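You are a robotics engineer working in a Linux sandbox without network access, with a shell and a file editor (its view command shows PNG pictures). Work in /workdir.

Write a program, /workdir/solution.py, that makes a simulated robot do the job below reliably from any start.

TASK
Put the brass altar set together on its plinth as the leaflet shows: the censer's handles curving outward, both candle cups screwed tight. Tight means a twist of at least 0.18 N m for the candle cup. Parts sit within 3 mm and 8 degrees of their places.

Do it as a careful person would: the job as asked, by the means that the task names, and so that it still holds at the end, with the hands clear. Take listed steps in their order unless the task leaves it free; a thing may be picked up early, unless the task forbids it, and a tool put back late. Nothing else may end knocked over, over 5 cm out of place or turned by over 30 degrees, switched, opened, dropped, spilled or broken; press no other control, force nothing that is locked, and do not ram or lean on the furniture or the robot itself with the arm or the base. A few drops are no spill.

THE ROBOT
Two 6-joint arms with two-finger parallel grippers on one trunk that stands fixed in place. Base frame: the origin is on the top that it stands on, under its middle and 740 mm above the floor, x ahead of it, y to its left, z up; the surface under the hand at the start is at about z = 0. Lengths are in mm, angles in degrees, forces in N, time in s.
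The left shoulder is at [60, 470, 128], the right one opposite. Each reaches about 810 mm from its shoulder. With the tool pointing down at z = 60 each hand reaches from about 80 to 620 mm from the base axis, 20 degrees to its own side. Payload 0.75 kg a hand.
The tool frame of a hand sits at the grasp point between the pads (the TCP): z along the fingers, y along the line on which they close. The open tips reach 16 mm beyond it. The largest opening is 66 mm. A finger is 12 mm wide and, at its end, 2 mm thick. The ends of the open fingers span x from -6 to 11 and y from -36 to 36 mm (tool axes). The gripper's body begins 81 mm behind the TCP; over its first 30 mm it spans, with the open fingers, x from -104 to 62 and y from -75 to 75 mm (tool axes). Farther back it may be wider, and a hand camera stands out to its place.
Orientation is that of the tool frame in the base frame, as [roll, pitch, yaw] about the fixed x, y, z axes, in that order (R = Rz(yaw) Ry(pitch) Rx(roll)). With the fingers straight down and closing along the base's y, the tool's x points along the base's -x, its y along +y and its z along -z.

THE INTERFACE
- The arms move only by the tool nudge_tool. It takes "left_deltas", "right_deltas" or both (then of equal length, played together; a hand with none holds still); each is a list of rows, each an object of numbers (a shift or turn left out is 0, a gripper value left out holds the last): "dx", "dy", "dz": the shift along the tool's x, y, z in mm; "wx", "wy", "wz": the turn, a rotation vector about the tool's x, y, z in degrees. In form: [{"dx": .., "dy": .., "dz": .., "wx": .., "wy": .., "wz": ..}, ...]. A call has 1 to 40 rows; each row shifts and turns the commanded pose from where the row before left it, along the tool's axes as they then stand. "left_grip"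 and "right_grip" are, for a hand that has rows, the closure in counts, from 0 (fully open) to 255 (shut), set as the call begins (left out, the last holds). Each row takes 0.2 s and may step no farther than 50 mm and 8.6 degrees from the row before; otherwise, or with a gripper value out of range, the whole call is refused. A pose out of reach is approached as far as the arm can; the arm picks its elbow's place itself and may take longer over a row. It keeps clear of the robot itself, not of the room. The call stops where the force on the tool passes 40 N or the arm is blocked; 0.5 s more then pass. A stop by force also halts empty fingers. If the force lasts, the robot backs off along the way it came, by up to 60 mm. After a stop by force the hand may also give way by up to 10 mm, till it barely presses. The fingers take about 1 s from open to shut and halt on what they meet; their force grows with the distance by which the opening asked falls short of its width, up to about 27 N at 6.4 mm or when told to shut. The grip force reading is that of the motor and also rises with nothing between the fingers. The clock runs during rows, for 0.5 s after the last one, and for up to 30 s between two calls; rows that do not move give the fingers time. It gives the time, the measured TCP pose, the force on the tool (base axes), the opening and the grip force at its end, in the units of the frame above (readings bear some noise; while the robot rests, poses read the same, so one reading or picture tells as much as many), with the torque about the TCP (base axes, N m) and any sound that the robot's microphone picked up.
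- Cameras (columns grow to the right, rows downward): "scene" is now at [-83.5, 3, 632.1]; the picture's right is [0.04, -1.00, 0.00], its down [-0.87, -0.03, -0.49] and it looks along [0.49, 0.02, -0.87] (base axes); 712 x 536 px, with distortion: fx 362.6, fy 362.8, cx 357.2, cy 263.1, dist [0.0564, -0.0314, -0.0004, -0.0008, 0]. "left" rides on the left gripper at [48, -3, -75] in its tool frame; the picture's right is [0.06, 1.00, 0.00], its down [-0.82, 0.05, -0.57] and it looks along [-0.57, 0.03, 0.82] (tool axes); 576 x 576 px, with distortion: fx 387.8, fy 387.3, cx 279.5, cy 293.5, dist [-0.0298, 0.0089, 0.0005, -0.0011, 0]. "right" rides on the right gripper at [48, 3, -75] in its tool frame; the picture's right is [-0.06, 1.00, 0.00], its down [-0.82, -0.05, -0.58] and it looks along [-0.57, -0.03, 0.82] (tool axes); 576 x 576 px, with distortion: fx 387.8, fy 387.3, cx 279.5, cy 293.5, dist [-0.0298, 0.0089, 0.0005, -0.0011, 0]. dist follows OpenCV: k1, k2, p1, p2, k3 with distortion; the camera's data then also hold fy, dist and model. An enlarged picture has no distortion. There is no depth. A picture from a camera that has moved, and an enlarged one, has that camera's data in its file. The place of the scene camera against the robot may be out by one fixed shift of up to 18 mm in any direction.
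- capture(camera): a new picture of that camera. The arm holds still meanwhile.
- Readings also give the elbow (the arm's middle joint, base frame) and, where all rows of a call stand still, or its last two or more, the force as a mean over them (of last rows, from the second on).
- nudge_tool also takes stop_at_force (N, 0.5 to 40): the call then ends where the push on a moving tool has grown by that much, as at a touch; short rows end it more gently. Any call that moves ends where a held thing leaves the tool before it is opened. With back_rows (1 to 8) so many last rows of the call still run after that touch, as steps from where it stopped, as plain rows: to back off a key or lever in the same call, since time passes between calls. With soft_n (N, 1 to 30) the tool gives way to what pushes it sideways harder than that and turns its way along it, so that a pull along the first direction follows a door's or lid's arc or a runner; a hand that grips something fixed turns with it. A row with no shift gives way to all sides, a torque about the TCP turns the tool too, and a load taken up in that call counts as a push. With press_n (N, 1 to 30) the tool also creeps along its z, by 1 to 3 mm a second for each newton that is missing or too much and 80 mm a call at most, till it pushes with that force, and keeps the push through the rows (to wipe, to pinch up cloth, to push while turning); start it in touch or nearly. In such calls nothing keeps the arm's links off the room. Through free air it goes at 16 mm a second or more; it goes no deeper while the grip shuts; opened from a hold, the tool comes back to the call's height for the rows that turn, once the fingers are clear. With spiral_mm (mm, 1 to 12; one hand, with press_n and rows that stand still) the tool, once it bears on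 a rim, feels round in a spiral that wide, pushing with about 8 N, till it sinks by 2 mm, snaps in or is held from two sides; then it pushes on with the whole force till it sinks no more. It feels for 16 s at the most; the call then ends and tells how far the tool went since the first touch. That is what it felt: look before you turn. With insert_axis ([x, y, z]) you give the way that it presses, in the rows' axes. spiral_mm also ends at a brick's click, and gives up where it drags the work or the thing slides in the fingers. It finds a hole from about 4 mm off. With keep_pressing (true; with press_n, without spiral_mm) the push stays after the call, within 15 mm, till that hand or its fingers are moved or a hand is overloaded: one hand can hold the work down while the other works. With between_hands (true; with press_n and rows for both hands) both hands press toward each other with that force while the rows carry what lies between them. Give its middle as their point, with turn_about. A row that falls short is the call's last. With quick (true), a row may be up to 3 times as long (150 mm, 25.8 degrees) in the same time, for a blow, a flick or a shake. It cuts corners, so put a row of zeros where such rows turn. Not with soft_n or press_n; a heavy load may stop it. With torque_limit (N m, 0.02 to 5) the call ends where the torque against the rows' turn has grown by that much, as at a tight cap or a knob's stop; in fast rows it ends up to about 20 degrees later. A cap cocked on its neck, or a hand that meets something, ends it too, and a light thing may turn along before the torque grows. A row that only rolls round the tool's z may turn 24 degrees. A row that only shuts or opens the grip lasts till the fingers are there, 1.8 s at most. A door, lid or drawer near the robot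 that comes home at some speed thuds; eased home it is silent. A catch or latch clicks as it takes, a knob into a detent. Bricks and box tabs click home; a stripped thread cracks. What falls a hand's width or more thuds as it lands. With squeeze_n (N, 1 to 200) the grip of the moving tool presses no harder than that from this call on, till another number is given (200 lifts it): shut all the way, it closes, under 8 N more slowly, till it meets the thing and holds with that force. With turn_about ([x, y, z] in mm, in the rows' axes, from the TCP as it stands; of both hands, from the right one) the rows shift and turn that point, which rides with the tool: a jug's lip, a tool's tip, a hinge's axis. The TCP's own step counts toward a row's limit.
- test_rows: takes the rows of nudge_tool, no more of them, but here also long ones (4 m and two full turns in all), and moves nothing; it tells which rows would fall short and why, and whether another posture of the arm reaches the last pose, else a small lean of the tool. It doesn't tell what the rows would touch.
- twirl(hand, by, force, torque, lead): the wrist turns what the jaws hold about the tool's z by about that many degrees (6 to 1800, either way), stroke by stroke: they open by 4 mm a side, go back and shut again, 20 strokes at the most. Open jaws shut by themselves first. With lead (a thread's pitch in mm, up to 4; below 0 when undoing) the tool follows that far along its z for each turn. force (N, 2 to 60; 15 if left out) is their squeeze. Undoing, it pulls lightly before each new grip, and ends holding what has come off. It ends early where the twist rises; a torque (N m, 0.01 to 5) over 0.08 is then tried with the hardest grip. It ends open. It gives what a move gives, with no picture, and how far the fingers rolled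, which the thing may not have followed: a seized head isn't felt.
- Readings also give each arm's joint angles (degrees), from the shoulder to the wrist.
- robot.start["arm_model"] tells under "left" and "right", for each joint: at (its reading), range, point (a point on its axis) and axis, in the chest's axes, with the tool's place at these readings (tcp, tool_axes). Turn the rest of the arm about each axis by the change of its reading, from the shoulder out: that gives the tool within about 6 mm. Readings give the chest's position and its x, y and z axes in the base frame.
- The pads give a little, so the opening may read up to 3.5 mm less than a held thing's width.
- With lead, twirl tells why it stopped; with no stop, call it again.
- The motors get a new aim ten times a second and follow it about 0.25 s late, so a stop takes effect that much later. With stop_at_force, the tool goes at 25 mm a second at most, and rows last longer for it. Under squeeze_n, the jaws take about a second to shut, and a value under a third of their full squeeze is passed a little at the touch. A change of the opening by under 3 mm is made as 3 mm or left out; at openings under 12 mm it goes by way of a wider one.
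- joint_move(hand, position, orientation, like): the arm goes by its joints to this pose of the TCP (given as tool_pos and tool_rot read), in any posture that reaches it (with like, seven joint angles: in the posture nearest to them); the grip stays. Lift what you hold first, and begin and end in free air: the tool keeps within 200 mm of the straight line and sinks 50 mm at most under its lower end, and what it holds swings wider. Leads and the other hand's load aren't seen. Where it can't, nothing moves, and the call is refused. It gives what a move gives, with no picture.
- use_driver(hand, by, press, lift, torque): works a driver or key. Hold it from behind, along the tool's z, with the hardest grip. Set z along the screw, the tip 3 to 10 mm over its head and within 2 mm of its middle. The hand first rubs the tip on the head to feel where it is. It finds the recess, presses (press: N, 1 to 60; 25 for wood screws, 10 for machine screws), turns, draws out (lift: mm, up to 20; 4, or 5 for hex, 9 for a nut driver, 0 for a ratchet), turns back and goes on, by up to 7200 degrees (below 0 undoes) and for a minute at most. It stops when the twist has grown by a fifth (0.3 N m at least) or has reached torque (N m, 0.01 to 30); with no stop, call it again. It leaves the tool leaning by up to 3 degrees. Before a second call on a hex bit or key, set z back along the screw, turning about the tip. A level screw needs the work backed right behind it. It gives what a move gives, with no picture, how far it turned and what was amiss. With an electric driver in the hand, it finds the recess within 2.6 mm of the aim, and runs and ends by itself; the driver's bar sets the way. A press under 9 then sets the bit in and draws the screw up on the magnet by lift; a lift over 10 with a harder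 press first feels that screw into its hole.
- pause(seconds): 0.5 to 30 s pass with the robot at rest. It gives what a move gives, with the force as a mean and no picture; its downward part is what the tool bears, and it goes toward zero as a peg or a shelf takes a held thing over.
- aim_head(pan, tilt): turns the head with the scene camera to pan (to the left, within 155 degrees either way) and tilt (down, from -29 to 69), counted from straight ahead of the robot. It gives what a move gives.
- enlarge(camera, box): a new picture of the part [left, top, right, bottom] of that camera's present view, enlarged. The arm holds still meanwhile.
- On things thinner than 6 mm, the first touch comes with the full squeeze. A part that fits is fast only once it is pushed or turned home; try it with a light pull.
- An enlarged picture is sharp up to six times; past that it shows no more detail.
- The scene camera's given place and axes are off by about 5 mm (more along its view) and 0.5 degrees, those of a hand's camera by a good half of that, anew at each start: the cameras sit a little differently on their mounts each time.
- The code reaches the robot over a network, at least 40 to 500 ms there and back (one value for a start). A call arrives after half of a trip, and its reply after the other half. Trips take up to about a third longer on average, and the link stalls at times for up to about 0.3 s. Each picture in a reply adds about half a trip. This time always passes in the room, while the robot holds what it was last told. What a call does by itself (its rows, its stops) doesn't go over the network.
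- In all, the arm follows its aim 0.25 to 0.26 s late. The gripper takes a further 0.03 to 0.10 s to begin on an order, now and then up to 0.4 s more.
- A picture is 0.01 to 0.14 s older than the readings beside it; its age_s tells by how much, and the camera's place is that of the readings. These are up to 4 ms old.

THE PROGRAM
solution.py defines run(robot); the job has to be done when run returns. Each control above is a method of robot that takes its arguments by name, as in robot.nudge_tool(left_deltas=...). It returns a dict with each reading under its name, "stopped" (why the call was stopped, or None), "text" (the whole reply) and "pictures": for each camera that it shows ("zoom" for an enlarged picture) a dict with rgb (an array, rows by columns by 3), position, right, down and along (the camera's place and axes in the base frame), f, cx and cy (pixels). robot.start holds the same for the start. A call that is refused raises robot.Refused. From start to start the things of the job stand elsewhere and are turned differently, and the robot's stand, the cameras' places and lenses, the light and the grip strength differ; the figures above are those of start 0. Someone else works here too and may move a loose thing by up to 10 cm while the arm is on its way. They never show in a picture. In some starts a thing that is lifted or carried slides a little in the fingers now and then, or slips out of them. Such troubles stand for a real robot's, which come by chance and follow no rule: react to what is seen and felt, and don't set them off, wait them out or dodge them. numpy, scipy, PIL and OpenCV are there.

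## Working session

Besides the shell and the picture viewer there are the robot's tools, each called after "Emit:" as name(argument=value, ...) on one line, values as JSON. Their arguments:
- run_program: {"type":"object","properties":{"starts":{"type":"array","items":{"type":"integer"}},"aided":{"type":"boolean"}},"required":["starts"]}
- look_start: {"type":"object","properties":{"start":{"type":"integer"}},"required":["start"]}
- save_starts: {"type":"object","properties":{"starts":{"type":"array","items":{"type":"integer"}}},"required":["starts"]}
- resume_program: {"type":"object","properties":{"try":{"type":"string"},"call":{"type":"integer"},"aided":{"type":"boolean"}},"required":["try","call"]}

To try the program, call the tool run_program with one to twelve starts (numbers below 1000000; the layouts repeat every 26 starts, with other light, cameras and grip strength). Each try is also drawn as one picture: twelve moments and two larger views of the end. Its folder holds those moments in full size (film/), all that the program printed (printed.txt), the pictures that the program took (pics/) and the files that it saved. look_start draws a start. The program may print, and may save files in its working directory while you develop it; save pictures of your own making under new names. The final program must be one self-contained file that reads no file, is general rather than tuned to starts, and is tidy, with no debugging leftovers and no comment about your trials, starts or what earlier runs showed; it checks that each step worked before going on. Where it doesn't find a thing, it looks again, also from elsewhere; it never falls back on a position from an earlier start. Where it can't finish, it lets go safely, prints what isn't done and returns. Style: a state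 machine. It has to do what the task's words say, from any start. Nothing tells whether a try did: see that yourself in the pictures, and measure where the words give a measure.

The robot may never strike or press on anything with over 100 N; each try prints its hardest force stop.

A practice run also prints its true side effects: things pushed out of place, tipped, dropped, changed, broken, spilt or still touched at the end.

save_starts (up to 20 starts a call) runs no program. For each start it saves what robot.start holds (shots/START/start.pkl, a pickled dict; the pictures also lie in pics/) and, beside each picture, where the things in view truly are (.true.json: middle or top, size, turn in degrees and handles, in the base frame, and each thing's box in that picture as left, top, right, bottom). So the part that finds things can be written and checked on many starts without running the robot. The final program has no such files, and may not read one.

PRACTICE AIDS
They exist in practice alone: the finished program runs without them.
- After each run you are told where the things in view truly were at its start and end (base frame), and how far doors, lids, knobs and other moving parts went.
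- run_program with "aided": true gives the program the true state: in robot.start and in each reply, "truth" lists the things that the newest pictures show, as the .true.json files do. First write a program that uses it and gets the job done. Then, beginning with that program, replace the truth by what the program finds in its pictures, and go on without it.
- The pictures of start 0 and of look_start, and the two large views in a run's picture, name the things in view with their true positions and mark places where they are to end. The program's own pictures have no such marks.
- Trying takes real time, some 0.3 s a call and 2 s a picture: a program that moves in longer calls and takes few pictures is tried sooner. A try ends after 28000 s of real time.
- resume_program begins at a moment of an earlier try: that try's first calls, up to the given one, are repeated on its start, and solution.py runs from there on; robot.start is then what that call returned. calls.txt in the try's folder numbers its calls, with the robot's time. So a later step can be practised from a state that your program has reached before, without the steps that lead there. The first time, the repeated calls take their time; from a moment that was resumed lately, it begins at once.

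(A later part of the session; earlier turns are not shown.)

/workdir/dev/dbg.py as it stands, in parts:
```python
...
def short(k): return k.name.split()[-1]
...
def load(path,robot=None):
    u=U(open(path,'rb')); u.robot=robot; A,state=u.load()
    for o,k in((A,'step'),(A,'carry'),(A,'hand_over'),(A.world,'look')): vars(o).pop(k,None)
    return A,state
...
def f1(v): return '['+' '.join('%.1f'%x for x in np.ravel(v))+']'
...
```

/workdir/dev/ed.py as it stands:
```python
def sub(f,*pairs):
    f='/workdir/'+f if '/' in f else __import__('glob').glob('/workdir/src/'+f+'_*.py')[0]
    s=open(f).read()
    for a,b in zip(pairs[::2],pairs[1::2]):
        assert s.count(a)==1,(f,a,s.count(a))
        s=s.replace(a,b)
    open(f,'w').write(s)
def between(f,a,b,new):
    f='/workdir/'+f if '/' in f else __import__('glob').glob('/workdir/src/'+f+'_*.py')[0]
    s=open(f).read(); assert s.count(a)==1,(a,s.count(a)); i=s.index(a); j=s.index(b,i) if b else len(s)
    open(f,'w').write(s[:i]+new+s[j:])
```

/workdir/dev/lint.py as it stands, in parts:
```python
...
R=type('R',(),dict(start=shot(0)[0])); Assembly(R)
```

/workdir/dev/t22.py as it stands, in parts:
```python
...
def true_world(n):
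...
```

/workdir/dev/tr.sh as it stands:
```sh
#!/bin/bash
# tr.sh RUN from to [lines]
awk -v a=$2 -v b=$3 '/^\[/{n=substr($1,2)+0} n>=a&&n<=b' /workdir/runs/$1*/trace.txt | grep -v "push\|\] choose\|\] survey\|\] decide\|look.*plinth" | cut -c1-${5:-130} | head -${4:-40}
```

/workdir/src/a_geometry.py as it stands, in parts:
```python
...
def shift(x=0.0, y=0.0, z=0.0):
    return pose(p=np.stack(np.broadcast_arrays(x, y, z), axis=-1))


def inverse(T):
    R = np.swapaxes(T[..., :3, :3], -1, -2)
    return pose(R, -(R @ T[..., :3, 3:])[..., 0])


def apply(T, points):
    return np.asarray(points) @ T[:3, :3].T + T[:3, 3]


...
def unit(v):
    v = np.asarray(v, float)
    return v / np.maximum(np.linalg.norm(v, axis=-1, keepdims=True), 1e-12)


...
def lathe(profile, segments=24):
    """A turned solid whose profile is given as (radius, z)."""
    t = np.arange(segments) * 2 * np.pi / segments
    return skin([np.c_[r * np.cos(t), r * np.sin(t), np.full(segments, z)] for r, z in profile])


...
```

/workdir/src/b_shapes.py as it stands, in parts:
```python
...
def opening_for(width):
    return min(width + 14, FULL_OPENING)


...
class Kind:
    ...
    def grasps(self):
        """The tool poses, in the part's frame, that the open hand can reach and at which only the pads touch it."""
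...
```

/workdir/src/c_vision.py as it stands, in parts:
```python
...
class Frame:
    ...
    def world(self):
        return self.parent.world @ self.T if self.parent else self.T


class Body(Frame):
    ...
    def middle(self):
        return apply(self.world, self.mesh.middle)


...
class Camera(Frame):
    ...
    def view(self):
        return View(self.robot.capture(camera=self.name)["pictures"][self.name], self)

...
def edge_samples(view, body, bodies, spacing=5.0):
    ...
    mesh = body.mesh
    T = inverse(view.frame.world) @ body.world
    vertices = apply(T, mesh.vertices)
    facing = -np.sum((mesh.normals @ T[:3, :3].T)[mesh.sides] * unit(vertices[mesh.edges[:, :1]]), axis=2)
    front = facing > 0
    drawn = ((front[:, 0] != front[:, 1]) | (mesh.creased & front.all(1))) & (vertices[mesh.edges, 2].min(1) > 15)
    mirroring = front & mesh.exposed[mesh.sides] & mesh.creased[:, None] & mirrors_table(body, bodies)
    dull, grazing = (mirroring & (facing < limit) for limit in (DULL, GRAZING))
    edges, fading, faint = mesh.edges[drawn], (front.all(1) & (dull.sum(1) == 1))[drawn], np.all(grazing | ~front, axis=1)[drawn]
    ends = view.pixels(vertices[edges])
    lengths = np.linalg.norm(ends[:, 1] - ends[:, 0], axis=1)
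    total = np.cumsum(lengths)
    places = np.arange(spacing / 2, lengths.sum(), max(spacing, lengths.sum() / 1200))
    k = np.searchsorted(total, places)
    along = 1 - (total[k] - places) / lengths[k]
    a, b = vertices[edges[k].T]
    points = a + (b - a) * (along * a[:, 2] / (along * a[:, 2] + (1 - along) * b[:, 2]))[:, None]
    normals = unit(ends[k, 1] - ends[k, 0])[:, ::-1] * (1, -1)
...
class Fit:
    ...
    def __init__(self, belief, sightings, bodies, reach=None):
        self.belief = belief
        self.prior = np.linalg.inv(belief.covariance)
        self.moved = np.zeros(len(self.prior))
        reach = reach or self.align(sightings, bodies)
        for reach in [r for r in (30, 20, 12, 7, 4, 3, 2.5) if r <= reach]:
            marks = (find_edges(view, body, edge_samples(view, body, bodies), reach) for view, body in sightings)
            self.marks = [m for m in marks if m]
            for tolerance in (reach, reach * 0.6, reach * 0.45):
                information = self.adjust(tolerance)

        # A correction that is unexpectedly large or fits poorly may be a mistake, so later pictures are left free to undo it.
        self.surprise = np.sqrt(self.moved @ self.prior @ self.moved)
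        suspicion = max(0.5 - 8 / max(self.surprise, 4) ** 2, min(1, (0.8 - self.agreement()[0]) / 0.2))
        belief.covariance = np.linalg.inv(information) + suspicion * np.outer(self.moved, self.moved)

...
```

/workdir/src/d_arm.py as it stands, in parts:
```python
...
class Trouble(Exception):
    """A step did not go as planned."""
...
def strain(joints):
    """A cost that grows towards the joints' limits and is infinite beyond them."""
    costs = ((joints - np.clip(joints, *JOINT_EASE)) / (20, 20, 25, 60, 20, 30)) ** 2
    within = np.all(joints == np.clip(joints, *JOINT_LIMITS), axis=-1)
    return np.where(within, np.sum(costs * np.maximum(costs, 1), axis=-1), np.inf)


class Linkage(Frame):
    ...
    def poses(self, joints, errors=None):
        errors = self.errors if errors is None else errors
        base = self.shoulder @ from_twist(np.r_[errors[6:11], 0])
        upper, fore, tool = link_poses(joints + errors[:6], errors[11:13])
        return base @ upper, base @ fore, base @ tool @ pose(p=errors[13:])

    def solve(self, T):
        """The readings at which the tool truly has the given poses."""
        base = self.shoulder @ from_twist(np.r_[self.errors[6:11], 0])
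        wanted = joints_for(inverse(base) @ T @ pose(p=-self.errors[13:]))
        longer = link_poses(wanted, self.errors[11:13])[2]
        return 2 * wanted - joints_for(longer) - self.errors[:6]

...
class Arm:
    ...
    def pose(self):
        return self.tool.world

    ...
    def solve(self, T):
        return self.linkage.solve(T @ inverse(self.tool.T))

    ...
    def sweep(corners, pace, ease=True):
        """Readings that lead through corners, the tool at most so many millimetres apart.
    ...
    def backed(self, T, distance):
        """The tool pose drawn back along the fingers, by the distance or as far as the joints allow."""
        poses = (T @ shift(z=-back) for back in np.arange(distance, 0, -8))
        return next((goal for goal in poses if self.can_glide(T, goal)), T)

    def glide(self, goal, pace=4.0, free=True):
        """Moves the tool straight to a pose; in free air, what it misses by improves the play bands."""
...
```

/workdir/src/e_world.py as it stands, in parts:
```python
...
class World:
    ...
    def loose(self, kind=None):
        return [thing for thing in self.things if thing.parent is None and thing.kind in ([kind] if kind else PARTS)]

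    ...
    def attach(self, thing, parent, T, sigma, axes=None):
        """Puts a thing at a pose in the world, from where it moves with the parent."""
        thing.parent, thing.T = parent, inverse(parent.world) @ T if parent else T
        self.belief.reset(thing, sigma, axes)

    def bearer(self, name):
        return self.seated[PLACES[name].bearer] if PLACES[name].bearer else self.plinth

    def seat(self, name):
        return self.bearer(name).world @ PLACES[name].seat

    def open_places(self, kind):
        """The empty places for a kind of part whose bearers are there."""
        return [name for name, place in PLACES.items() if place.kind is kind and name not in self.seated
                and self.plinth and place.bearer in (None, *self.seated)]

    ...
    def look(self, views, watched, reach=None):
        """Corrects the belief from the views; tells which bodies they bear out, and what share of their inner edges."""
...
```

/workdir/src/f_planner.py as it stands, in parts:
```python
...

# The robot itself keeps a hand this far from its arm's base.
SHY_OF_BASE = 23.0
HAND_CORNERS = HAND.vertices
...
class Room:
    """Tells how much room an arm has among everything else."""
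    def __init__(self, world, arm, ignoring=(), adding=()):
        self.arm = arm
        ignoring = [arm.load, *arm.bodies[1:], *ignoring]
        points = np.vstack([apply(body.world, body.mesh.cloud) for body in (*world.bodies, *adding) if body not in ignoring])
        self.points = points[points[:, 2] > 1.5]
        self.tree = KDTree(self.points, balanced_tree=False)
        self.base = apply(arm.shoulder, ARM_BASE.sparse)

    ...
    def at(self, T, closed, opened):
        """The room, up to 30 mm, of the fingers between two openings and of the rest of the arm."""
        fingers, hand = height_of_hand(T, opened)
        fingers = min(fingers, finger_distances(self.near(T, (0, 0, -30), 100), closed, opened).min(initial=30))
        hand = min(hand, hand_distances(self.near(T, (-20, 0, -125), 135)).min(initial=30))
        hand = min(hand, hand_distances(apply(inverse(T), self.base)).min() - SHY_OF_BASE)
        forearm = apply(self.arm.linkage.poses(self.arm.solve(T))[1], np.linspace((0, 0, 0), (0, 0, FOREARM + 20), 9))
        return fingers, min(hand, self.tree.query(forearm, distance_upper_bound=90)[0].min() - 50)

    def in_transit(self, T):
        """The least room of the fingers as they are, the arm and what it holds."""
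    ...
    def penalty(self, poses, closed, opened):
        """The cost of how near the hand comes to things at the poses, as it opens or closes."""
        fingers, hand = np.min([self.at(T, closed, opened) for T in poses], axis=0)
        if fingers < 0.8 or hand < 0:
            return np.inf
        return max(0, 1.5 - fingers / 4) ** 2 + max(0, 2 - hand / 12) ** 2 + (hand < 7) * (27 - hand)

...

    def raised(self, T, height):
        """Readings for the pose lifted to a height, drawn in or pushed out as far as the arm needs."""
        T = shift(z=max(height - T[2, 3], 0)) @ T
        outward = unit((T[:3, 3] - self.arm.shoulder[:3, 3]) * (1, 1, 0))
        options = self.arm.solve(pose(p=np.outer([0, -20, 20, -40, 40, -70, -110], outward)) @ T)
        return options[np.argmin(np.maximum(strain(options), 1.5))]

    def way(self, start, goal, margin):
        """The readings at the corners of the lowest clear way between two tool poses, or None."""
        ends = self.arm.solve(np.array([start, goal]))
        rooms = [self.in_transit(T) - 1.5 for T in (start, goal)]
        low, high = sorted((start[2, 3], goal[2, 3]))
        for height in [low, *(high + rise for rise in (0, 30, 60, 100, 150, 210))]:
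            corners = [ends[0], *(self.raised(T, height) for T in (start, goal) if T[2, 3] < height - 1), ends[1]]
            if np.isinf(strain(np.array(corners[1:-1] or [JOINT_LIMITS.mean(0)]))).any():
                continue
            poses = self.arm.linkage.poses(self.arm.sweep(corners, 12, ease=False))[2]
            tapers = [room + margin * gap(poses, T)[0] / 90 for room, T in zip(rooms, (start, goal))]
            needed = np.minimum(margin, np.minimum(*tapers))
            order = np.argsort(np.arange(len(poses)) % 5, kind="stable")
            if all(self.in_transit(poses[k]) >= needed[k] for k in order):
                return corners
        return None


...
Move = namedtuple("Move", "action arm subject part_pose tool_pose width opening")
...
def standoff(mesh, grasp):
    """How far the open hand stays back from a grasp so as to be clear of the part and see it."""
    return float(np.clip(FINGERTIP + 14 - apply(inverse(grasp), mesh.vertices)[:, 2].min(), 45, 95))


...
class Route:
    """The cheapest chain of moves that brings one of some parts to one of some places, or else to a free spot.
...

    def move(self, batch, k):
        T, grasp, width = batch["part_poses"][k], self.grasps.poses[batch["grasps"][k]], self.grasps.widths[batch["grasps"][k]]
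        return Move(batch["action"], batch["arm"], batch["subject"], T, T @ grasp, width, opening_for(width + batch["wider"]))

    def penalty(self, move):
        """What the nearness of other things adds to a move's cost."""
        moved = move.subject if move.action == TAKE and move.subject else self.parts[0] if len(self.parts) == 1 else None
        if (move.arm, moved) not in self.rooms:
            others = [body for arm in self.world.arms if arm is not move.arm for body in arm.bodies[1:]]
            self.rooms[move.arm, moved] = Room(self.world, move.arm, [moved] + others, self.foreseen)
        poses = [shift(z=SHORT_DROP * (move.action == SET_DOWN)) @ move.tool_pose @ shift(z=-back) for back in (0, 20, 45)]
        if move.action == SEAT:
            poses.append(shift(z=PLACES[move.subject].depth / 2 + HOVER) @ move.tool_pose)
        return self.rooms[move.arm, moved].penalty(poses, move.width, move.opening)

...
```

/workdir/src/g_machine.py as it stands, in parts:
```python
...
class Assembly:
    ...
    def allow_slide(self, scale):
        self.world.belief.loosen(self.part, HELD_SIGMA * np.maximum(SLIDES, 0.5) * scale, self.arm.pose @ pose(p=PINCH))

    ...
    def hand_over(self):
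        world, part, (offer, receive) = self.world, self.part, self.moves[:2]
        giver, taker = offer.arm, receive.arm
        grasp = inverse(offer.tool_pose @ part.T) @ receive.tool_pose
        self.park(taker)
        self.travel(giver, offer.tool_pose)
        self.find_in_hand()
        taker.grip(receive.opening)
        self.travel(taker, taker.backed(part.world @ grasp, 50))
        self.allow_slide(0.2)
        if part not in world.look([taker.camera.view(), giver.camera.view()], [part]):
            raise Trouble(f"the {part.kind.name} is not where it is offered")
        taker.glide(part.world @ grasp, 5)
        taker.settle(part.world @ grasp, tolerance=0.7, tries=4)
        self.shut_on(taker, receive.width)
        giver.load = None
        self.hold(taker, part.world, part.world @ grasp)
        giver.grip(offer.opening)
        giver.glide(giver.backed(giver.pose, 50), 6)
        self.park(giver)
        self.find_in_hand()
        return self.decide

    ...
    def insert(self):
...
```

```bash
cd /workdir/dev; python - <<'E'
from ed import *
sub('f','''# The robot itself keeps a hand this far from its arm's base.
SHY_OF_BASE''','''# The robot itself keeps a hand this far from its arm's base and from the camera's pole.
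SHY_OF_ROBOT''','''        self.base = apply(arm.shoulder, ARM_BASE.sparse)''','''        self.robot_points = np.vstack([apply(arm.shoulder, ARM_BASE.sparse), CAMERA_POLE.mesh.sparse])''',
'''apply(inverse(T), self.base)).min() - SHY_OF_BASE)''','''apply(inverse(T), self.robot_points)).min() - SHY_OF_ROBOT)''')
E
python - <<'E'
from dbg import *
from t22 import show
f=glob.glob('/workdir/runs/027_start115/snap/0941_reach*')[0]
A,_=load(f); w=A.world; m=A.moves[0]; arm=m.arm; part=m.subject
goal=arm.backed(m.tool_pose, standoff(part.mesh, inverse(part.world) @ m.tool_pose)); room=Room(w,arm)
print(arm.pose.round(1),goal.round(1),arm.opening,arm.solve(goal).round(),room.in_transit(goal),room.at(goal,66,66),room.at(goal,40,40),room.in_transit(arm.pose))
ends=arm.solve(np.array([arm.pose,goal]))
for h in(goal[2,3],280,340):
    c=[ends[0],*(room.raised(T,h) for T in(arm.pose,goal) if T[2,3]<h-1),ends[1]]; P=arm.linkage.poses(arm.sweep(c,12,ease=False))[2]; print(h,strain(np.array(c)).round(1),[int(room.in_transit(T)) for T in P])
print([(short(t.kind),f1(t.middle)) for t in w.things])
E
```

```text
[[ -0.2   1.    0.  299.3]
 [  1.    0.2  -0.2 470.3]
 [ -0.2  -0.   -1.  281.1]
 [  0.    0.    0.    1. ]] [[  0.2  -1.   -0.1 277.9]
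 [ -0.8  -0.2   0.6 244.7]
 [ -0.6   0.   -0.8  60.7]
 [  0.    0.    0.    1. ]] 65.9 [ -55.   22.  101.   16.   94. -161.] 6.790205053191357 (np.float64(28.863478349046044), np.float64(11.790205053191357)) (np.float64(27.516527948485308), np.float64(11.790205053191357)) 25.0
60.667788139740345 [0.  0.7] [25, 25, 25, 25, 25, 25, 25, 25, 25, 25, 25, 25, 25, 25, 25, 25, 25, 25, 25, 25, 25, 25, 25, 25, 25, 25, 25, 25, 25, 25, 25, 25, 25, 25, 25, 25, 25, 25, 25, 25, 25, 25, 25, 25, 25, 25, 25, 25, 25, 25, 25, 25, 25, 25, 25, 25, 25, 25, 25, 25, 25, 25, 25, 25, 25, 25, 24, 21, 19, 16, 14, 12, 10, 8, 6, 4, 1, 0, -2, -4, -5, -7, -9, -11, -12, -11, -9, -8, -5, -3, 0, 1, 4, 7]
280 [0.  inf 0.7] [25, 25, 25, 25, 25, 25, 25, 25, 25, 25, 25, 25, 25, 25, 25, 25, 25, 25, 25, 25, 25, 25, 25, 25, 25, 25, 25, 25, 25, 25, 25, 25, 25, 25, 25, 25, 25, 25, 25, 25, 25, 25, 25, 25, 25, 25, 25, 25, 25, 25, 25, 25, 25, 25, 25, 25, 25, 25, 25, 25, 25, 25, 25, 25, 25, 25, 25, 25, 25, 25, 25, 25, 25, 25, 25, 25, 25, 25, 25, 25, 25, 25, 25, 25, 25, 25, 25, 25, 25, 25, 25, 25, 25, 25, 25, 25, 25, 25, 25, 25, 25, 25, 24, 20, 11, 6, 6, 7]
340 [0.  0.3 inf 0.7] [25, 25, 25, 25, 25, 25, 25, 25, 25, 25, 25, 25, 25, 25, 25, 25, 25, 25, 25, 25, 25, 25, 25, 25, 25, 25, 25, 25, 25, 25, 25, 25, 25, 25, 25, 25, 25, 25, 25, 25, 25, 25, 25, 25, 25, 25, 25, 25, 25, 25, 25, 25, 25, 25, 25, 25, 25, 25, 25, 25, 25, 25, 25, 25, 25, 25, 25, 25, 25, 25, 25, 25, 25, 25, 25, 25, 25, 25, 25, 25, 25, 25, 25, 25, 25, 25, 25, 25, 25, 25, 25, 25, 25, 25, 25, 25, 25, 25, 25, 25, 25, 25, 25, 25, 25, 25, 25, 25, 25, 21, 17, 14, 10, 5, 5, 7]
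[('plinth', '[393.3 87.0 15.0]'), ('block', '[455.7 -238.3 12.0]'), ('bowl', '[393.5 87.8 86.5]'), ('lid', '[393.1 87.5 146.1]'), ('stand', '[393.4 88.3 43.4]'), ('dish', '[382.8 -47.3 122.1]'), ('foot', '[403.3 221.5 79.0]'), ('foot', '[382.8 -47.6 79.0]'), ('dish', '[403.1 221.9 121.9]'), ('cup', '[382.9 -48.1 140.2]'), ('stem', '[382.5 -47.5 86.1]'), ('stem', '[403.2 222.3 85.8]'), ('handle', '[398.8 158.8 122.2]'), ('leaflet', '[678.6 109.0 132.5]'), ('handle', '[388.3 17.1 122.1]'), ('cup', '[268.5 281.7 12.9]')]
```

```bash
cd /workdir/dev; python - <<'E'
from ed import *
between('f','    def raised(self','    def way(self','''    def raised(self, T, height):
        """Readings for the pose lifted to a height, drawn in, pushed out or turned as far as the arm needs."""
        joints, outward = self.arm.solve(T), unit((T[:3, 3] - self.arm.shoulder[:3, 3]) * (1, 1, 0))
        options = self.arm.solve(pose(p=np.outer([0, -20, 20, -40, 40, -70, -110], outward) + UP * (height - T[2, 3])) @ T)
        options = joints + (options - joints + 180) % 360 - 180
        return np.clip(options[np.argmin(np.maximum(strain(options), 1.5))], *JOINT_LIMITS)

''')
sub('f','''            if np.isinf(strain(np.array(corners[1:-1] or [JOINT_LIMITS.mean(0)]))).any():
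                continue
''','')
sub('g','''        self.allow_slide(0.2)
        if part not in world.look([taker.camera.view(), giver.camera.view()], [part]):
            raise Trouble(f"the {part.kind.name} is not where it is offered")
        taker.glide(part.world @ grasp, 5)
''','''        for back in (28, 0):
            self.allow_slide(0.2)
            if part not in world.look([taker.camera.view(), giver.camera.view()], [part]):
                raise Trouble(f"the {part.kind.name} is not where it is offered")
            taker.glide(part.world @ grasp @ shift(z=-back), 5)
''')
E
python lint.py x; export OMP_NUM_THREADS=1 OPENBLAS_NUM_THREADS=1; (python t22.py 0 1 2 3 4 5 6 7 8 9 10 11 12 > /tmp/a.txt & python t22.py 13 14 15 16 17 18 19 20 21 22 23 24 25 > /tmp/b.txt; wait); cat /tmp/a.txt /tmp/b.txt | sed 's/ [0-9]*s take/ take/g; s/take:/t/g; s/seat:/S/g; s/offe:/o/g; s/rece:/r/g; s/set :/d/g' | cut -c1-220
```

```text
undefined set()
no attr set()
unused [] []
long ['    edges, fading, faint = mesh.edges[dr', '        # A correction that is unexpecte', '        T, grasp, width = batch["part_po', '        return Move(batch["action"], bat']
0 ndle 6.0 tr10 or40 rl60 Sl0 | ndle 6.5 tr10 or38 rl63 Sl20
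1 ndle 5.5 tr0 or30 rl61 Sl10 | ndle 6.1 tl0 ol60 rr33 Sr30 | stem 3.6 tl0 dl0 tr10 Sr10 |  cup 4.7 tl4 dl4 tl36 Sl40
2 RESCUE ndle tl20 dl20 | ndle 6.0 tr10 or40 rl60 Sl0 | ndle 7.9 tr10 or50 rl36 Sl20
3 ndle 6.0 tr10 or40 rl60 Sl0 | ndle 6.7 tr10 or38 rl63 Sl20
4 ndle 6.6 tr13 or30 rl61 Sl10 | ndle 7.8 tr10 or50 rl36 Sl20
5 RESCUE ndle tl20 dl20 | ndle 5.5 tr0 or30 rl61 Sl10 | ndle 7.2 tr10 or50 rl36 Sl20 |  cup 4.6 tl4 dl4 tl36 Sl40
6 ndle 5.5 tr0 or60 rl31 Sl10 | ndle 8.7 tr17 or70 rl30 Sl0 |  cup 3.3 tr26 Sr50
7 bowl 3.1 tl40 Sl40 | ndle 5.5 tr0 or60 rl31 Sl10 | ndle 5.5 tr0 or60 rl31 Sl10 |  cup 3.7 tr16 Sr60
8 ndle 5.5 tr0 or30 rl61 Sl10 | ndle 6.0 tr0 or60 rl31 Sl10 |  cup 3.9 tl29 Sl50
9 ndle 5.5 tr0 or30 rl61 Sl10 | ndle 6.3 tr10 or38 rl63 Sl20
10 ndle 5.5 tr0 or30 rl61 Sl10 | ndle 6.3 tr10 or38 rl63 Sl20 |  cup 4.7 tr4 dr4 tr36 Sr40
11 ndle 6.4 tr10 or40 rl60 Sl0 | ndle 10.5 tr0 dr0 tl0 ol60 rr33 Sr30 |  cup 3.4 tl29 Sl50
12 bowl 3.7 tr10 dr10 tl20 Sl20 | ndle 5.5 tr0 or30 rl61 Sl10 | ndle 6.7 tr0 or30 rl61 Sl30 |  cup 3.3 tr26 Sr50
13 ndle 5.5 tr0 or60 rl31 Sl10 | ndle 7.4 tr10 or50 rl30 Sl0
14 ndle 5.5 tr0 or30 rl61 Sl10 | ndle 6.3 tr10 or38 rl63 Sl20
15 tand 3.6 tr20 dr20 tl0 Sl0 | ndle 5.5 tr0 or60 rl31 Sl10 | ndle 7.2 tl0 ol60 rr33 Sr30
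16 ndle 5.6 tr0 or30 rl61 Sl10 | ndle 14.7 tr31 dr30 tl0 ol60 rr33 Sr30
17 RESCUE ndle tl10 dl10 | ndle 5.5 tr0 or30 rl61 Sl10 | ndle 6.3 tr10 or38 rl63 Sl20 |  cup 3.6 tl29 Sl50
18 ndle 5.5 tr0 or60 rl31 Sl10 | ndle 5.5 tr0 or60 rl31 Sl10 |  cup 7.1 tl37 dl34 tl36 Sl40
19 ndle 5.5 tr0 or30 rl61 Sl10 | ndle 6.6 tr10 or38 rl63 Sl20 |  cup 4.7 tr4 dr4 tr36 Sr40
20 bowl 3.1 tr40 Sr40 | ndle 5.9 tr10 or40 rl60 Sl0 | ndle 10.6 tr0 dr0 tr10 or38 rl63 Sl20
21 ndle 6.0 tr0 or30 rl61 Sl10 | ndle 7.7 tr0 or60 rl33 Sl30
22 ndle 5.5 tr0 or60 rl31 Sl10 | ndle 6.5 tr10 or50 rl36 Sl20 |  cup 3.3 tl46 Sl30
23 ndle 5.5 tr0 or60 rl31 Sl10 | ndle 6.3 tr10 or50 rl36 Sl20 |  cup 3.1 tl36 Sl40
24 ndle 5.5 tr0 or30 rl61 Sl10 | ndle 6.6 tr0 or30 rl61 Sl30 |  cup 5.2 tr24 dr24 tr36 Sr40
25 ndle 5.5 tr0 or30 rl61 Sl10 | ndle 6.3 tr10 or40 rl62 Sl20
```

```bash
cd /workdir/dev; python - <<'E'
from ed import *
sub('c','''    edges, fading, faint = mesh.edges[drawn], (front.all(1) & (dull.sum(1) == 1))[drawn], np.all(grazing | ~front, axis=1)[drawn]
''','''    fading, faint = (front.all(1) & (dull.sum(1) == 1))[drawn], np.all(grazing | ~front, axis=1)[drawn]
    edges = mesh.edges[drawn]
''','''        # A correction that is unexpectedly large or fits poorly may be a mistake, so later pictures are left free to undo it.''',
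'''        # A correction that is very large or fits poorly may be a mistake, so later pictures are left free to undo it.''')
between('f','    def move(self, batch, k):','    def penalty(self, move)','''    def move(self, batch, k):
        T, grasp = batch["part_poses"][k], batch["grasps"][k]
        width = self.grasps.widths[grasp]
        return Move(batch["action"], batch["arm"], batch["subject"], T, T @ self.grasps.poses[grasp], width,
                    opening_for(width + batch["wider"]))

''')
E
python lint.py x; cat > t99.py <<'E'
"""A part moved by up to 10 cm just before it is due: is there a route, and a way to its first pose?"""
from t22 import *
rng=np.random.default_rng(int(sys.argv[1])); t0=time.time(); N=0
while time.time()-t0<float(sys.argv[2]):
    n=int(rng.integers(26)); w=true_world(n); names=list(PLACES); k=int(rng.integers(13))
    for nm in names[:k]:
        p=w.loose(PLACES[nm].kind); part=p[rng.integers(len(p))]; w.attach(part,w.bearer(nm),w.seat(nm),[.3]*6); w.seated[nm]=part
    kind=PLACES[names[k]].kind; p=w.loose(kind); part=p[rng.integers(len(p))]; T0=part.T
    tree=KDTree(np.vstack([apply(b.world,b.mesh.cloud)[:,:2] for b in w.things+[a.links[0] for a in w.arms] if b is not part]+[lathe([(60,0)],40)[0][:,:2]]))
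    for _ in range(50):
        a,d=rng.uniform(0,6.3),rng.uniform(40,100); part.T=shift(d*np.cos(a),d*np.sin(a))@T0
        C=apply(part.T,part.mesh.cloud)[:,:2]; clear=tree.query(C)[0].min()
        if clear>15 and C[:,0].min()>-70: break
    else: continue
    N+=1; R=Route(w,[part],w.open_places(kind)); way=None
    if R.moves:
        m=R.moves[0]; room=Room(w,m.arm); way=room.way(m.arm.pose,m.arm.backed(m.tool_pose,standoff(part.mesh,inverse(part.world)@m.tool_pose)),7)
    if R.cost>16 or way is None: print(n,names[k],part.middle.round(),'clear %.0f cost %.1f'%(clear,R.cost),'way' if way else 'NO WAY',' '.join(map(show,R.moves)),flush=True)
print('N',N)
E
export OMP_NUM_THREADS=1 OPENBLAS_NUM_THREADS=1; (python t99.py 1 540 > /tmp/a.txt & python t99.py 2 540 > /tmp/b.txt; wait); cat /tmp/a.txt /tmp/b.txt | cut -c1-150
```

```text
undefined set()
no attr set()
unused [] []
long []
16 second handle [ 761. -304.    6.] clear 85 cost 21.9 way take:r50 set :r50 take:l10 offe:l38 rece:r63 seat:r20
2 second handle [502.  71.   6.] clear 19 cost 20.5 way take:r34 set :r30 take:r10 offe:r38 rece:l63 seat:l20
13 first cup [-10.  -6.  13.] clear 28 cost inf NO WAY 
16 second handle [ 712. -264.    6.] clear 42 cost 20.9 way take:r40 set :r40 take:l0 offe:l60 rece:r33 seat:r30
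N 1440
2 second handle [524.  64.   6.] clear 18 cost 16.9 way take:l10 set :l10 take:r10 offe:r38 rece:l63 seat:l20
N 1404
```

```bash
cd /workdir; cat dev/stub.py; cp -r src old/src_027b
cat > solution.py <<'E'
import sys; sys.path.insert(0,'/workdir/dev')
import dbg
def run(robot): dbg.run(robot,limit=7,snap='027_start120/snap/0420_choose*',hook=lambda A:setattr(A,'tries',2))
E
sed -n 418,424p runs/027_start120/calls.txt | cut -c1-120
```

```text
import sys; sys.path.insert(0,'/workdir/dev')
import dbg
def run(robot): dbg.run(robot)
418 629.2 s joint_move
419 630.3 s aim_head
420 630.3 s capture
421 640.4 s nudge_tool
422 643.0 s nudge_tool
423 643.7 s joint_move
424 643.8 s capture
```

Emit:
resume_program(try="027_start120", call=420)

```text
start 120: the program ran to its end; ended at 741 s after 70 calls; force stops 0; side effects: none; picture: runs/028_start120/film.png
truly, at the start (base frame, mm): altar plinth middle [418.0, 17.0, 15.0], turned -88.0 degrees; censer stand middle [267.0, 213.0, 19.0], turned -108.0 degrees; censer bowl middle [266.0, -8.0, 36.0], turned 79.0 degrees; censer lid middle [496.0, 328.0, 31.0], turned 166.0 degrees; censer handle middle [281.0, -195.0, 6.0], turned -133.0 degrees; candlestick foot middle [91.0, 162.0, 55.0], turned -121.0 degrees; candlestick stem middle [183.0, 24.0, 28.0], turned 140.0 degrees; drip dish middle [199.0, 375.0, 8.0], turned 45.0 degrees; censer handle middle [667.0, -280.0, 6.0], turned -136.0 degrees; candlestick foot middle [538.0, -409.0, 55.0], turned -138.0 degrees; candlestick stem middle [162.0, -28.0, 28.0], turned 165.0 degrees; drip dish middle [295.0, -394.0, 8.0], turned -100.0 degrees; candle cup middle [308.0, 365.0, 13.0], turned 179.0 degrees; candle cup middle [139.0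, -192.0, 13.0], turned 148.0 degrees; handle block middle [465.0, -280.0, 12.0], turned -90.0 degrees; altar set leaflet middle [637.0, 8.0, 133.0], turned -87.0 degrees
truly, at the end (base frame, mm): altar plinth middle [418.0, 17.0, 15.0], turned -88.0 degrees; censer stand middle [418.0, 17.0, 43.0], turned -88.0 degrees; censer bowl middle [418.0, 17.0, 86.0], turned 92.0 degrees; censer lid middle [418.0, 16.0, 146.0], turned 92.0 degrees; censer handle middle [415.0, 87.0, 122.0], turned 92.0 degrees; candlestick foot middle [413.0, 152.0, 79.0], turned 2.0 degrees; candlestick stem middle [183.0, 24.0, 28.0], turned 140.0 degrees; drip dish middle [199.0, 375.0, 8.0], turned 45.0 degrees; censer handle middle [420.0, -54.0, 122.0], turned -88.0 degrees; candlestick foot middle [422.0, -118.0, 79.0], turned 92.0 degrees; candlestick stem middle [162.0, -28.0, 28.0], turned 165.0 degrees; drip dish middle [295.0, -394.0, 8.0], turned -100.0 degrees; candle cup middle [308.0, 365.0, 13.0], turned 179.0 degrees; candle cup middle [139.0, -192.0, 13.0], turned 148.0 degrees; altar set leaflet middle [637.0, 8.0, 133.0], turned -87.0 degrees; handle block middle [465.0, -280.0, 12.0], turned -90.0 degrees
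!425:grasp:the fingers have not closed on the censer handle
[490 741s 114r] choose
```

```bash
cd /workdir/dev; ./tr.sh 028_start120 420 470 45 170
```

```text
[420 0s 3r] reach take:r50 set :r50 take:l0 offe:l60 rece:r33 seat:r30 second handle
   look 1 s2.5 handle:83/91 
[425 641s 12r] grasp 
      shut 0.0 of 9.0 force 26.3
Trouble in 'grasp': the fingers have not closed on the censer handle
[436 656s 23r] recover 
   forget handle [739.3 -247.6 5.9]
   found handle q0.82 [710.1 -266.8 16.1] tilt 90
[443 668s 35r] reach take:r41 seat:r50 second handle
   look 3 s1.2 handle:83/98 
[448 681s 43r] grasp 
      shut 11.2 of 12.0 force 33.0
   look 4 s1.1 handle:90 
[460 695s 54r] carry seat:r50 second handle
[464 718s 78r] align 
      offset [2.1 3.6 22.5 1.8 -1.2 0.7]
      offset [0.2 -0.0 21.2 -0.5 -0.1 -0.5]
```

```bash
cd /workdir && ls && wc -l src/*.py && cat dev/stub.py && diff -rq src old/src_027b; python dev/lint.py x
```

```text
build.py
dev
old
pics
runs
shots
solution.py
src
start0
   197 src/a_geometry.py
   202 src/b_shapes.py
   486 src/c_vision.py
   264 src/d_arm.py
   346 src/e_world.py
   353 src/f_planner.py
   508 src/g_machine.py
  2356 total
import sys; sys.path.insert(0,'/workdir/dev')
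import dbg
def run(robot): dbg.run(robot)
Files src/__pycache__/a_geometry.cpython-313.pyc and old/src_027b/__pycache__/a_geometry.cpython-313.pyc differ
Files src/__pycache__/b_shapes.cpython-313.pyc and old/src_027b/__pycache__/b_shapes.cpython-313.pyc differ
Files src/__pycache__/c_vision.cpython-313.pyc and old/src_027b/__pycache__/c_vision.cpython-313.pyc differ
Files src/__pycache__/d_arm.cpython-313.pyc and old/src_027b/__pycache__/d_arm.cpython-313.pyc differ
Files src/__pycache__/e_world.cpython-313.pyc and old/src_027b/__pycache__/e_world.cpython-313.pyc differ
Files src/__pycache__/f_planner.cpython-313.pyc and old/src_027b/__pycache__/f_planner.cpython-313.pyc differ
Files src/__pycache__/g_machine.cpython-313.pyc and old/src_027b/__pycache__/g_machine.cpython-313.pyc differ
undefined set()
no attr set()
unused [] []
long []
```

```bash
cd /workdir && export OMP_NUM_THREADS=1 OPENBLAS_NUM_THREADS=1 && cat dev/t73.py | head -40; cd dev; (time timeout 550 python t73.py first 020) 2>&1 | tail -30
```

```text
"""Replays recorded surveys with the present code; lists what is found."""
from rp import *
import io,contextlib
def go(run,snap):
    A,state=replay(run,snap); buf=io.StringIO(); t=time.time()
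    with contextlib.redirect_stdout(buf):
        try: getattr(A,state)()
        except SystemExit as e: print('EXIT',e)
    return A,buf.getvalue(),time.time()-t
if __name__=='__main__':
  if sys.argv[1]=='first':
    for run in sorted(glob.glob('/workdir/runs/'+sys.argv[2]+'*')):
        r=os.path.basename(run); snap=[s for s in sorted(os.listdir(run+'/snap')) if 'survey' in s][0]
        A,txt,t=go(r,snap); w=A.world
        odd=[f'{short(p.kind)}{f1(p.middle)}t{angle_between(p.world[:3,2],UP):.0f}' for p in w.loose() if all(angle_between(p.world[2,:3],x[2,:3])>5 for x in p.kind.steady)]
        print(r,'%.0fs'%t,len(w.loose()),' '.join('%s%d'%(short(p.kind)[:2],100*p.quality) for p in w.things[1:]),'ODD' if odd else '',*odd,'EXIT' if 'EXIT' in txt or 'no such' in txt else '',flush=True)
  else:
    for a in sys.argv[1:]:
        r,n=a.split(':'); run=sorted(glob.glob('/workdir/runs/'+r+'*'))[0]
        snap=[s for s in sorted(os.listdir(run+'/snap')) if ('survey' in s or 'search' in s) and int(s[:4])>=int(n)][0]
        A,txt,t=go(r,snap); print(a,snap,'%.0fs'%t,' | '.join(l.strip() for l in txt.splitlines() if 'found' in l or 'EXIT' in l))
020_start58 16s 13 pl97 bl87 bo84 di96 st94 li86 di96 fo90 fo88 ha89 st88 st88 ha87 cu90 cu92  
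020_start59 15s 13 pl97 bl88 bo91 st93 di94 li85 fo88 fo88 di97 cu90 ha86 cu89 st89 ha92 st93  
020_start60 15s 13 pl97 bl86 bo91 st94 li87 fo84 di95 fo86 di96 cu92 ha83 st91 ha80 st90 cu92  
020_start61 14s 13 pl96 bl89 bo90 st85 st97 li83 di96 fo87 fo87 di97 ha88 st89 ha89 cu89 cu89  
020_start62 14s 13 pl96 bl89 bo91 st94 di95 fo87 li80 fo89 di96 cu91 ha84 st89 ha87 st92 cu93  
020_start64 14s 13 pl96 bl87 bo91 st94 li84 fo89 fo90 di96 di96 ha84 cu90 ha88 st91 cu88 st91  
020_start65 16s 13 pl97 bl88 bo86 st94 di94 di94 fo89 li78 fo89 cu93 cu88 ha86 st89 ha84 st82  
020_start66 27s 11 pl97 bl88 bo92 st94 di96 fo87 di88 ha87 cu92 ha87 st91 st88 cu93  

real	2m11.491s
user	2m7.257s
sys	0m0.851s
```

```bash
cd /workdir && head -60 runs/020_start66/trace.txt | cut -c1-200; ls runs/020_start66/snap | head
```

```text
[0 0s 0r] begin 
   look 1 s0.6 finger:76 finger:91 
   look 2 s2.6 finger:97 finger:94 
   look 3 s1.1 finger:100 finger:97 
   look 4 s4.0 finger:91 finger:83 
[12 20s 15r] survey 
   found plinth q0.99 [419.4 101.3 15.0] tilt 0
   found block q0.91 [465.6 -179.2 12.0] tilt 0
   found bowl q0.92 [259.4 -76.1 36.0] tilt 0
   found stand q0.94 [204.9 223.7 18.9] tilt 0
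   found foot q0.94 [295.5 521.2 54.5] tilt 0
   found lid q0.74 [454.2 377.8 30.1] tilt 0
   found dish q0.96 [470.4 -289.5 8.0] tilt 0
   found foot q0.91 [591.5 -182.3 54.5] tilt 0
   found dish q0.86 [573.8 515.1 8.1] tilt 179
   found handle q0.89 [123.9 -190.1 5.7] tilt 90
   found cup q0.93 [140.7 309.9 12.9] tilt 76
   found handle q0.91 [366.4 -218.9 5.8] tilt 90
   found stem q0.92 [337.7 360.6 28.0] tilt 0
   found stem q0.88 [184.5 143.6 28.0] tilt 0
   found cup q0.96 [225.3 61.6 12.9] tilt 76
[29 21s 42r] calibrate 
   look 5 s2.4 plinth:100 block:96 stand:91 lid:95 dish:100 foot:80 stem:92 stem:96 cup:92 NOT bowl handle
[31 37s 47r] calibrate 
   look 6 s3.3 plinth:98 block:90 bowl:73 stand:96 dish:81 foot:86 handle:88 handle:81 NOT stem cup
[33 42s 50r] calibrate 
   look 7 s1.3 plinth:100 stem:100 NOT lid dish
[35 48s 55r] calibrate 
   look 8 s4.1 plinth:95 block:100 bowl:100 lid:74 foot:100 dish:87 stem:92 cup:93 NOT stand foot stem
[38 61s 64r] calibrate 
   look 9 s1.3 plinth:100 bowl:100 foot:97 NOT block lid dish
[40 66s 68r] calibrate 
   look 10 s2.8 plinth:98 bowl:100 stand:90 foot:97 lid:87 dish:85 cup:87 stem:100 NOT stem cup
   forget leaflet [664.9 93.6 132.4]
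[42 72s 73r] survey 
   look 11 s1.3 plinth:100 
[45 79s 78r] choose 
[45 79s 79r] reach take:l0 seat:l0 second foot
   look 12 s1.3 foot:90/99 
[49 87s 86r] grasp 
      push [-0.3 -0.1 -2.1] miss [-0.6 0.5 0.0] F [2.0 -1.0 6.5]
      push [0.6 -0.5 -2.0] miss [-0.6 0.1 0.1] F [0.7 0.5 6.7]
      push [0.6 -0.1 -2.1] miss [-0.1 0.2 0.1] F [1.5 1.0 5.7]
      push [0.1 -0.2 -2.1] miss [0.4 0.1 -0.0] F [1.4 0.5 6.5]
      shut 5.1 of 6 force 32.8
   look 13 s0.8 foot:98 
[58 100s 101r] decide 
[58 100s 101r] carry seat:l2 second foot
[59 109s 110r] align 
   look 14 s2.5 foot:74/94/86 plinth:96/100/79 
      offset [-3.1 -1.8 17.1 -0.0 1.9 -0.4]
   look 15 s2.2 foot:87/89/85 plinth:95/100/76 
      offset [-0.2 -0.6 11.2 -0.2 -0.2 0.2]
[69 117s 127r] insert 
      push [-0.1 -0.2 -4.0] miss [-0.4 -0.3 0.1] F [2.2 -2.1 3.6]
      push [0.4 0.3 -4.0] miss [-0.3 0.1 0.3] F [0.8 -0.5 1.7]
      push [0.3 -0.1 -2.0] miss [-0.1 0.4 1.2] F [1.3 -0.6 6.6]
   look 16 s1.5 foot:88/74/87 plinth:75/87/74 
      offset [-0.5 -0.4 0.7 -0.1 -0.0 -0.2]
[75 120s 139r] release 
0000_begin.pkl
0012_survey.pkl
0029_calibrate.pkl
0031_calibrate.pkl
0033_calibrate.pkl
0035_calibrate.pkl
0038_calibrate.pkl
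0040_calibrate.pkl
0042_survey.pkl
0045_choose.pkl
```

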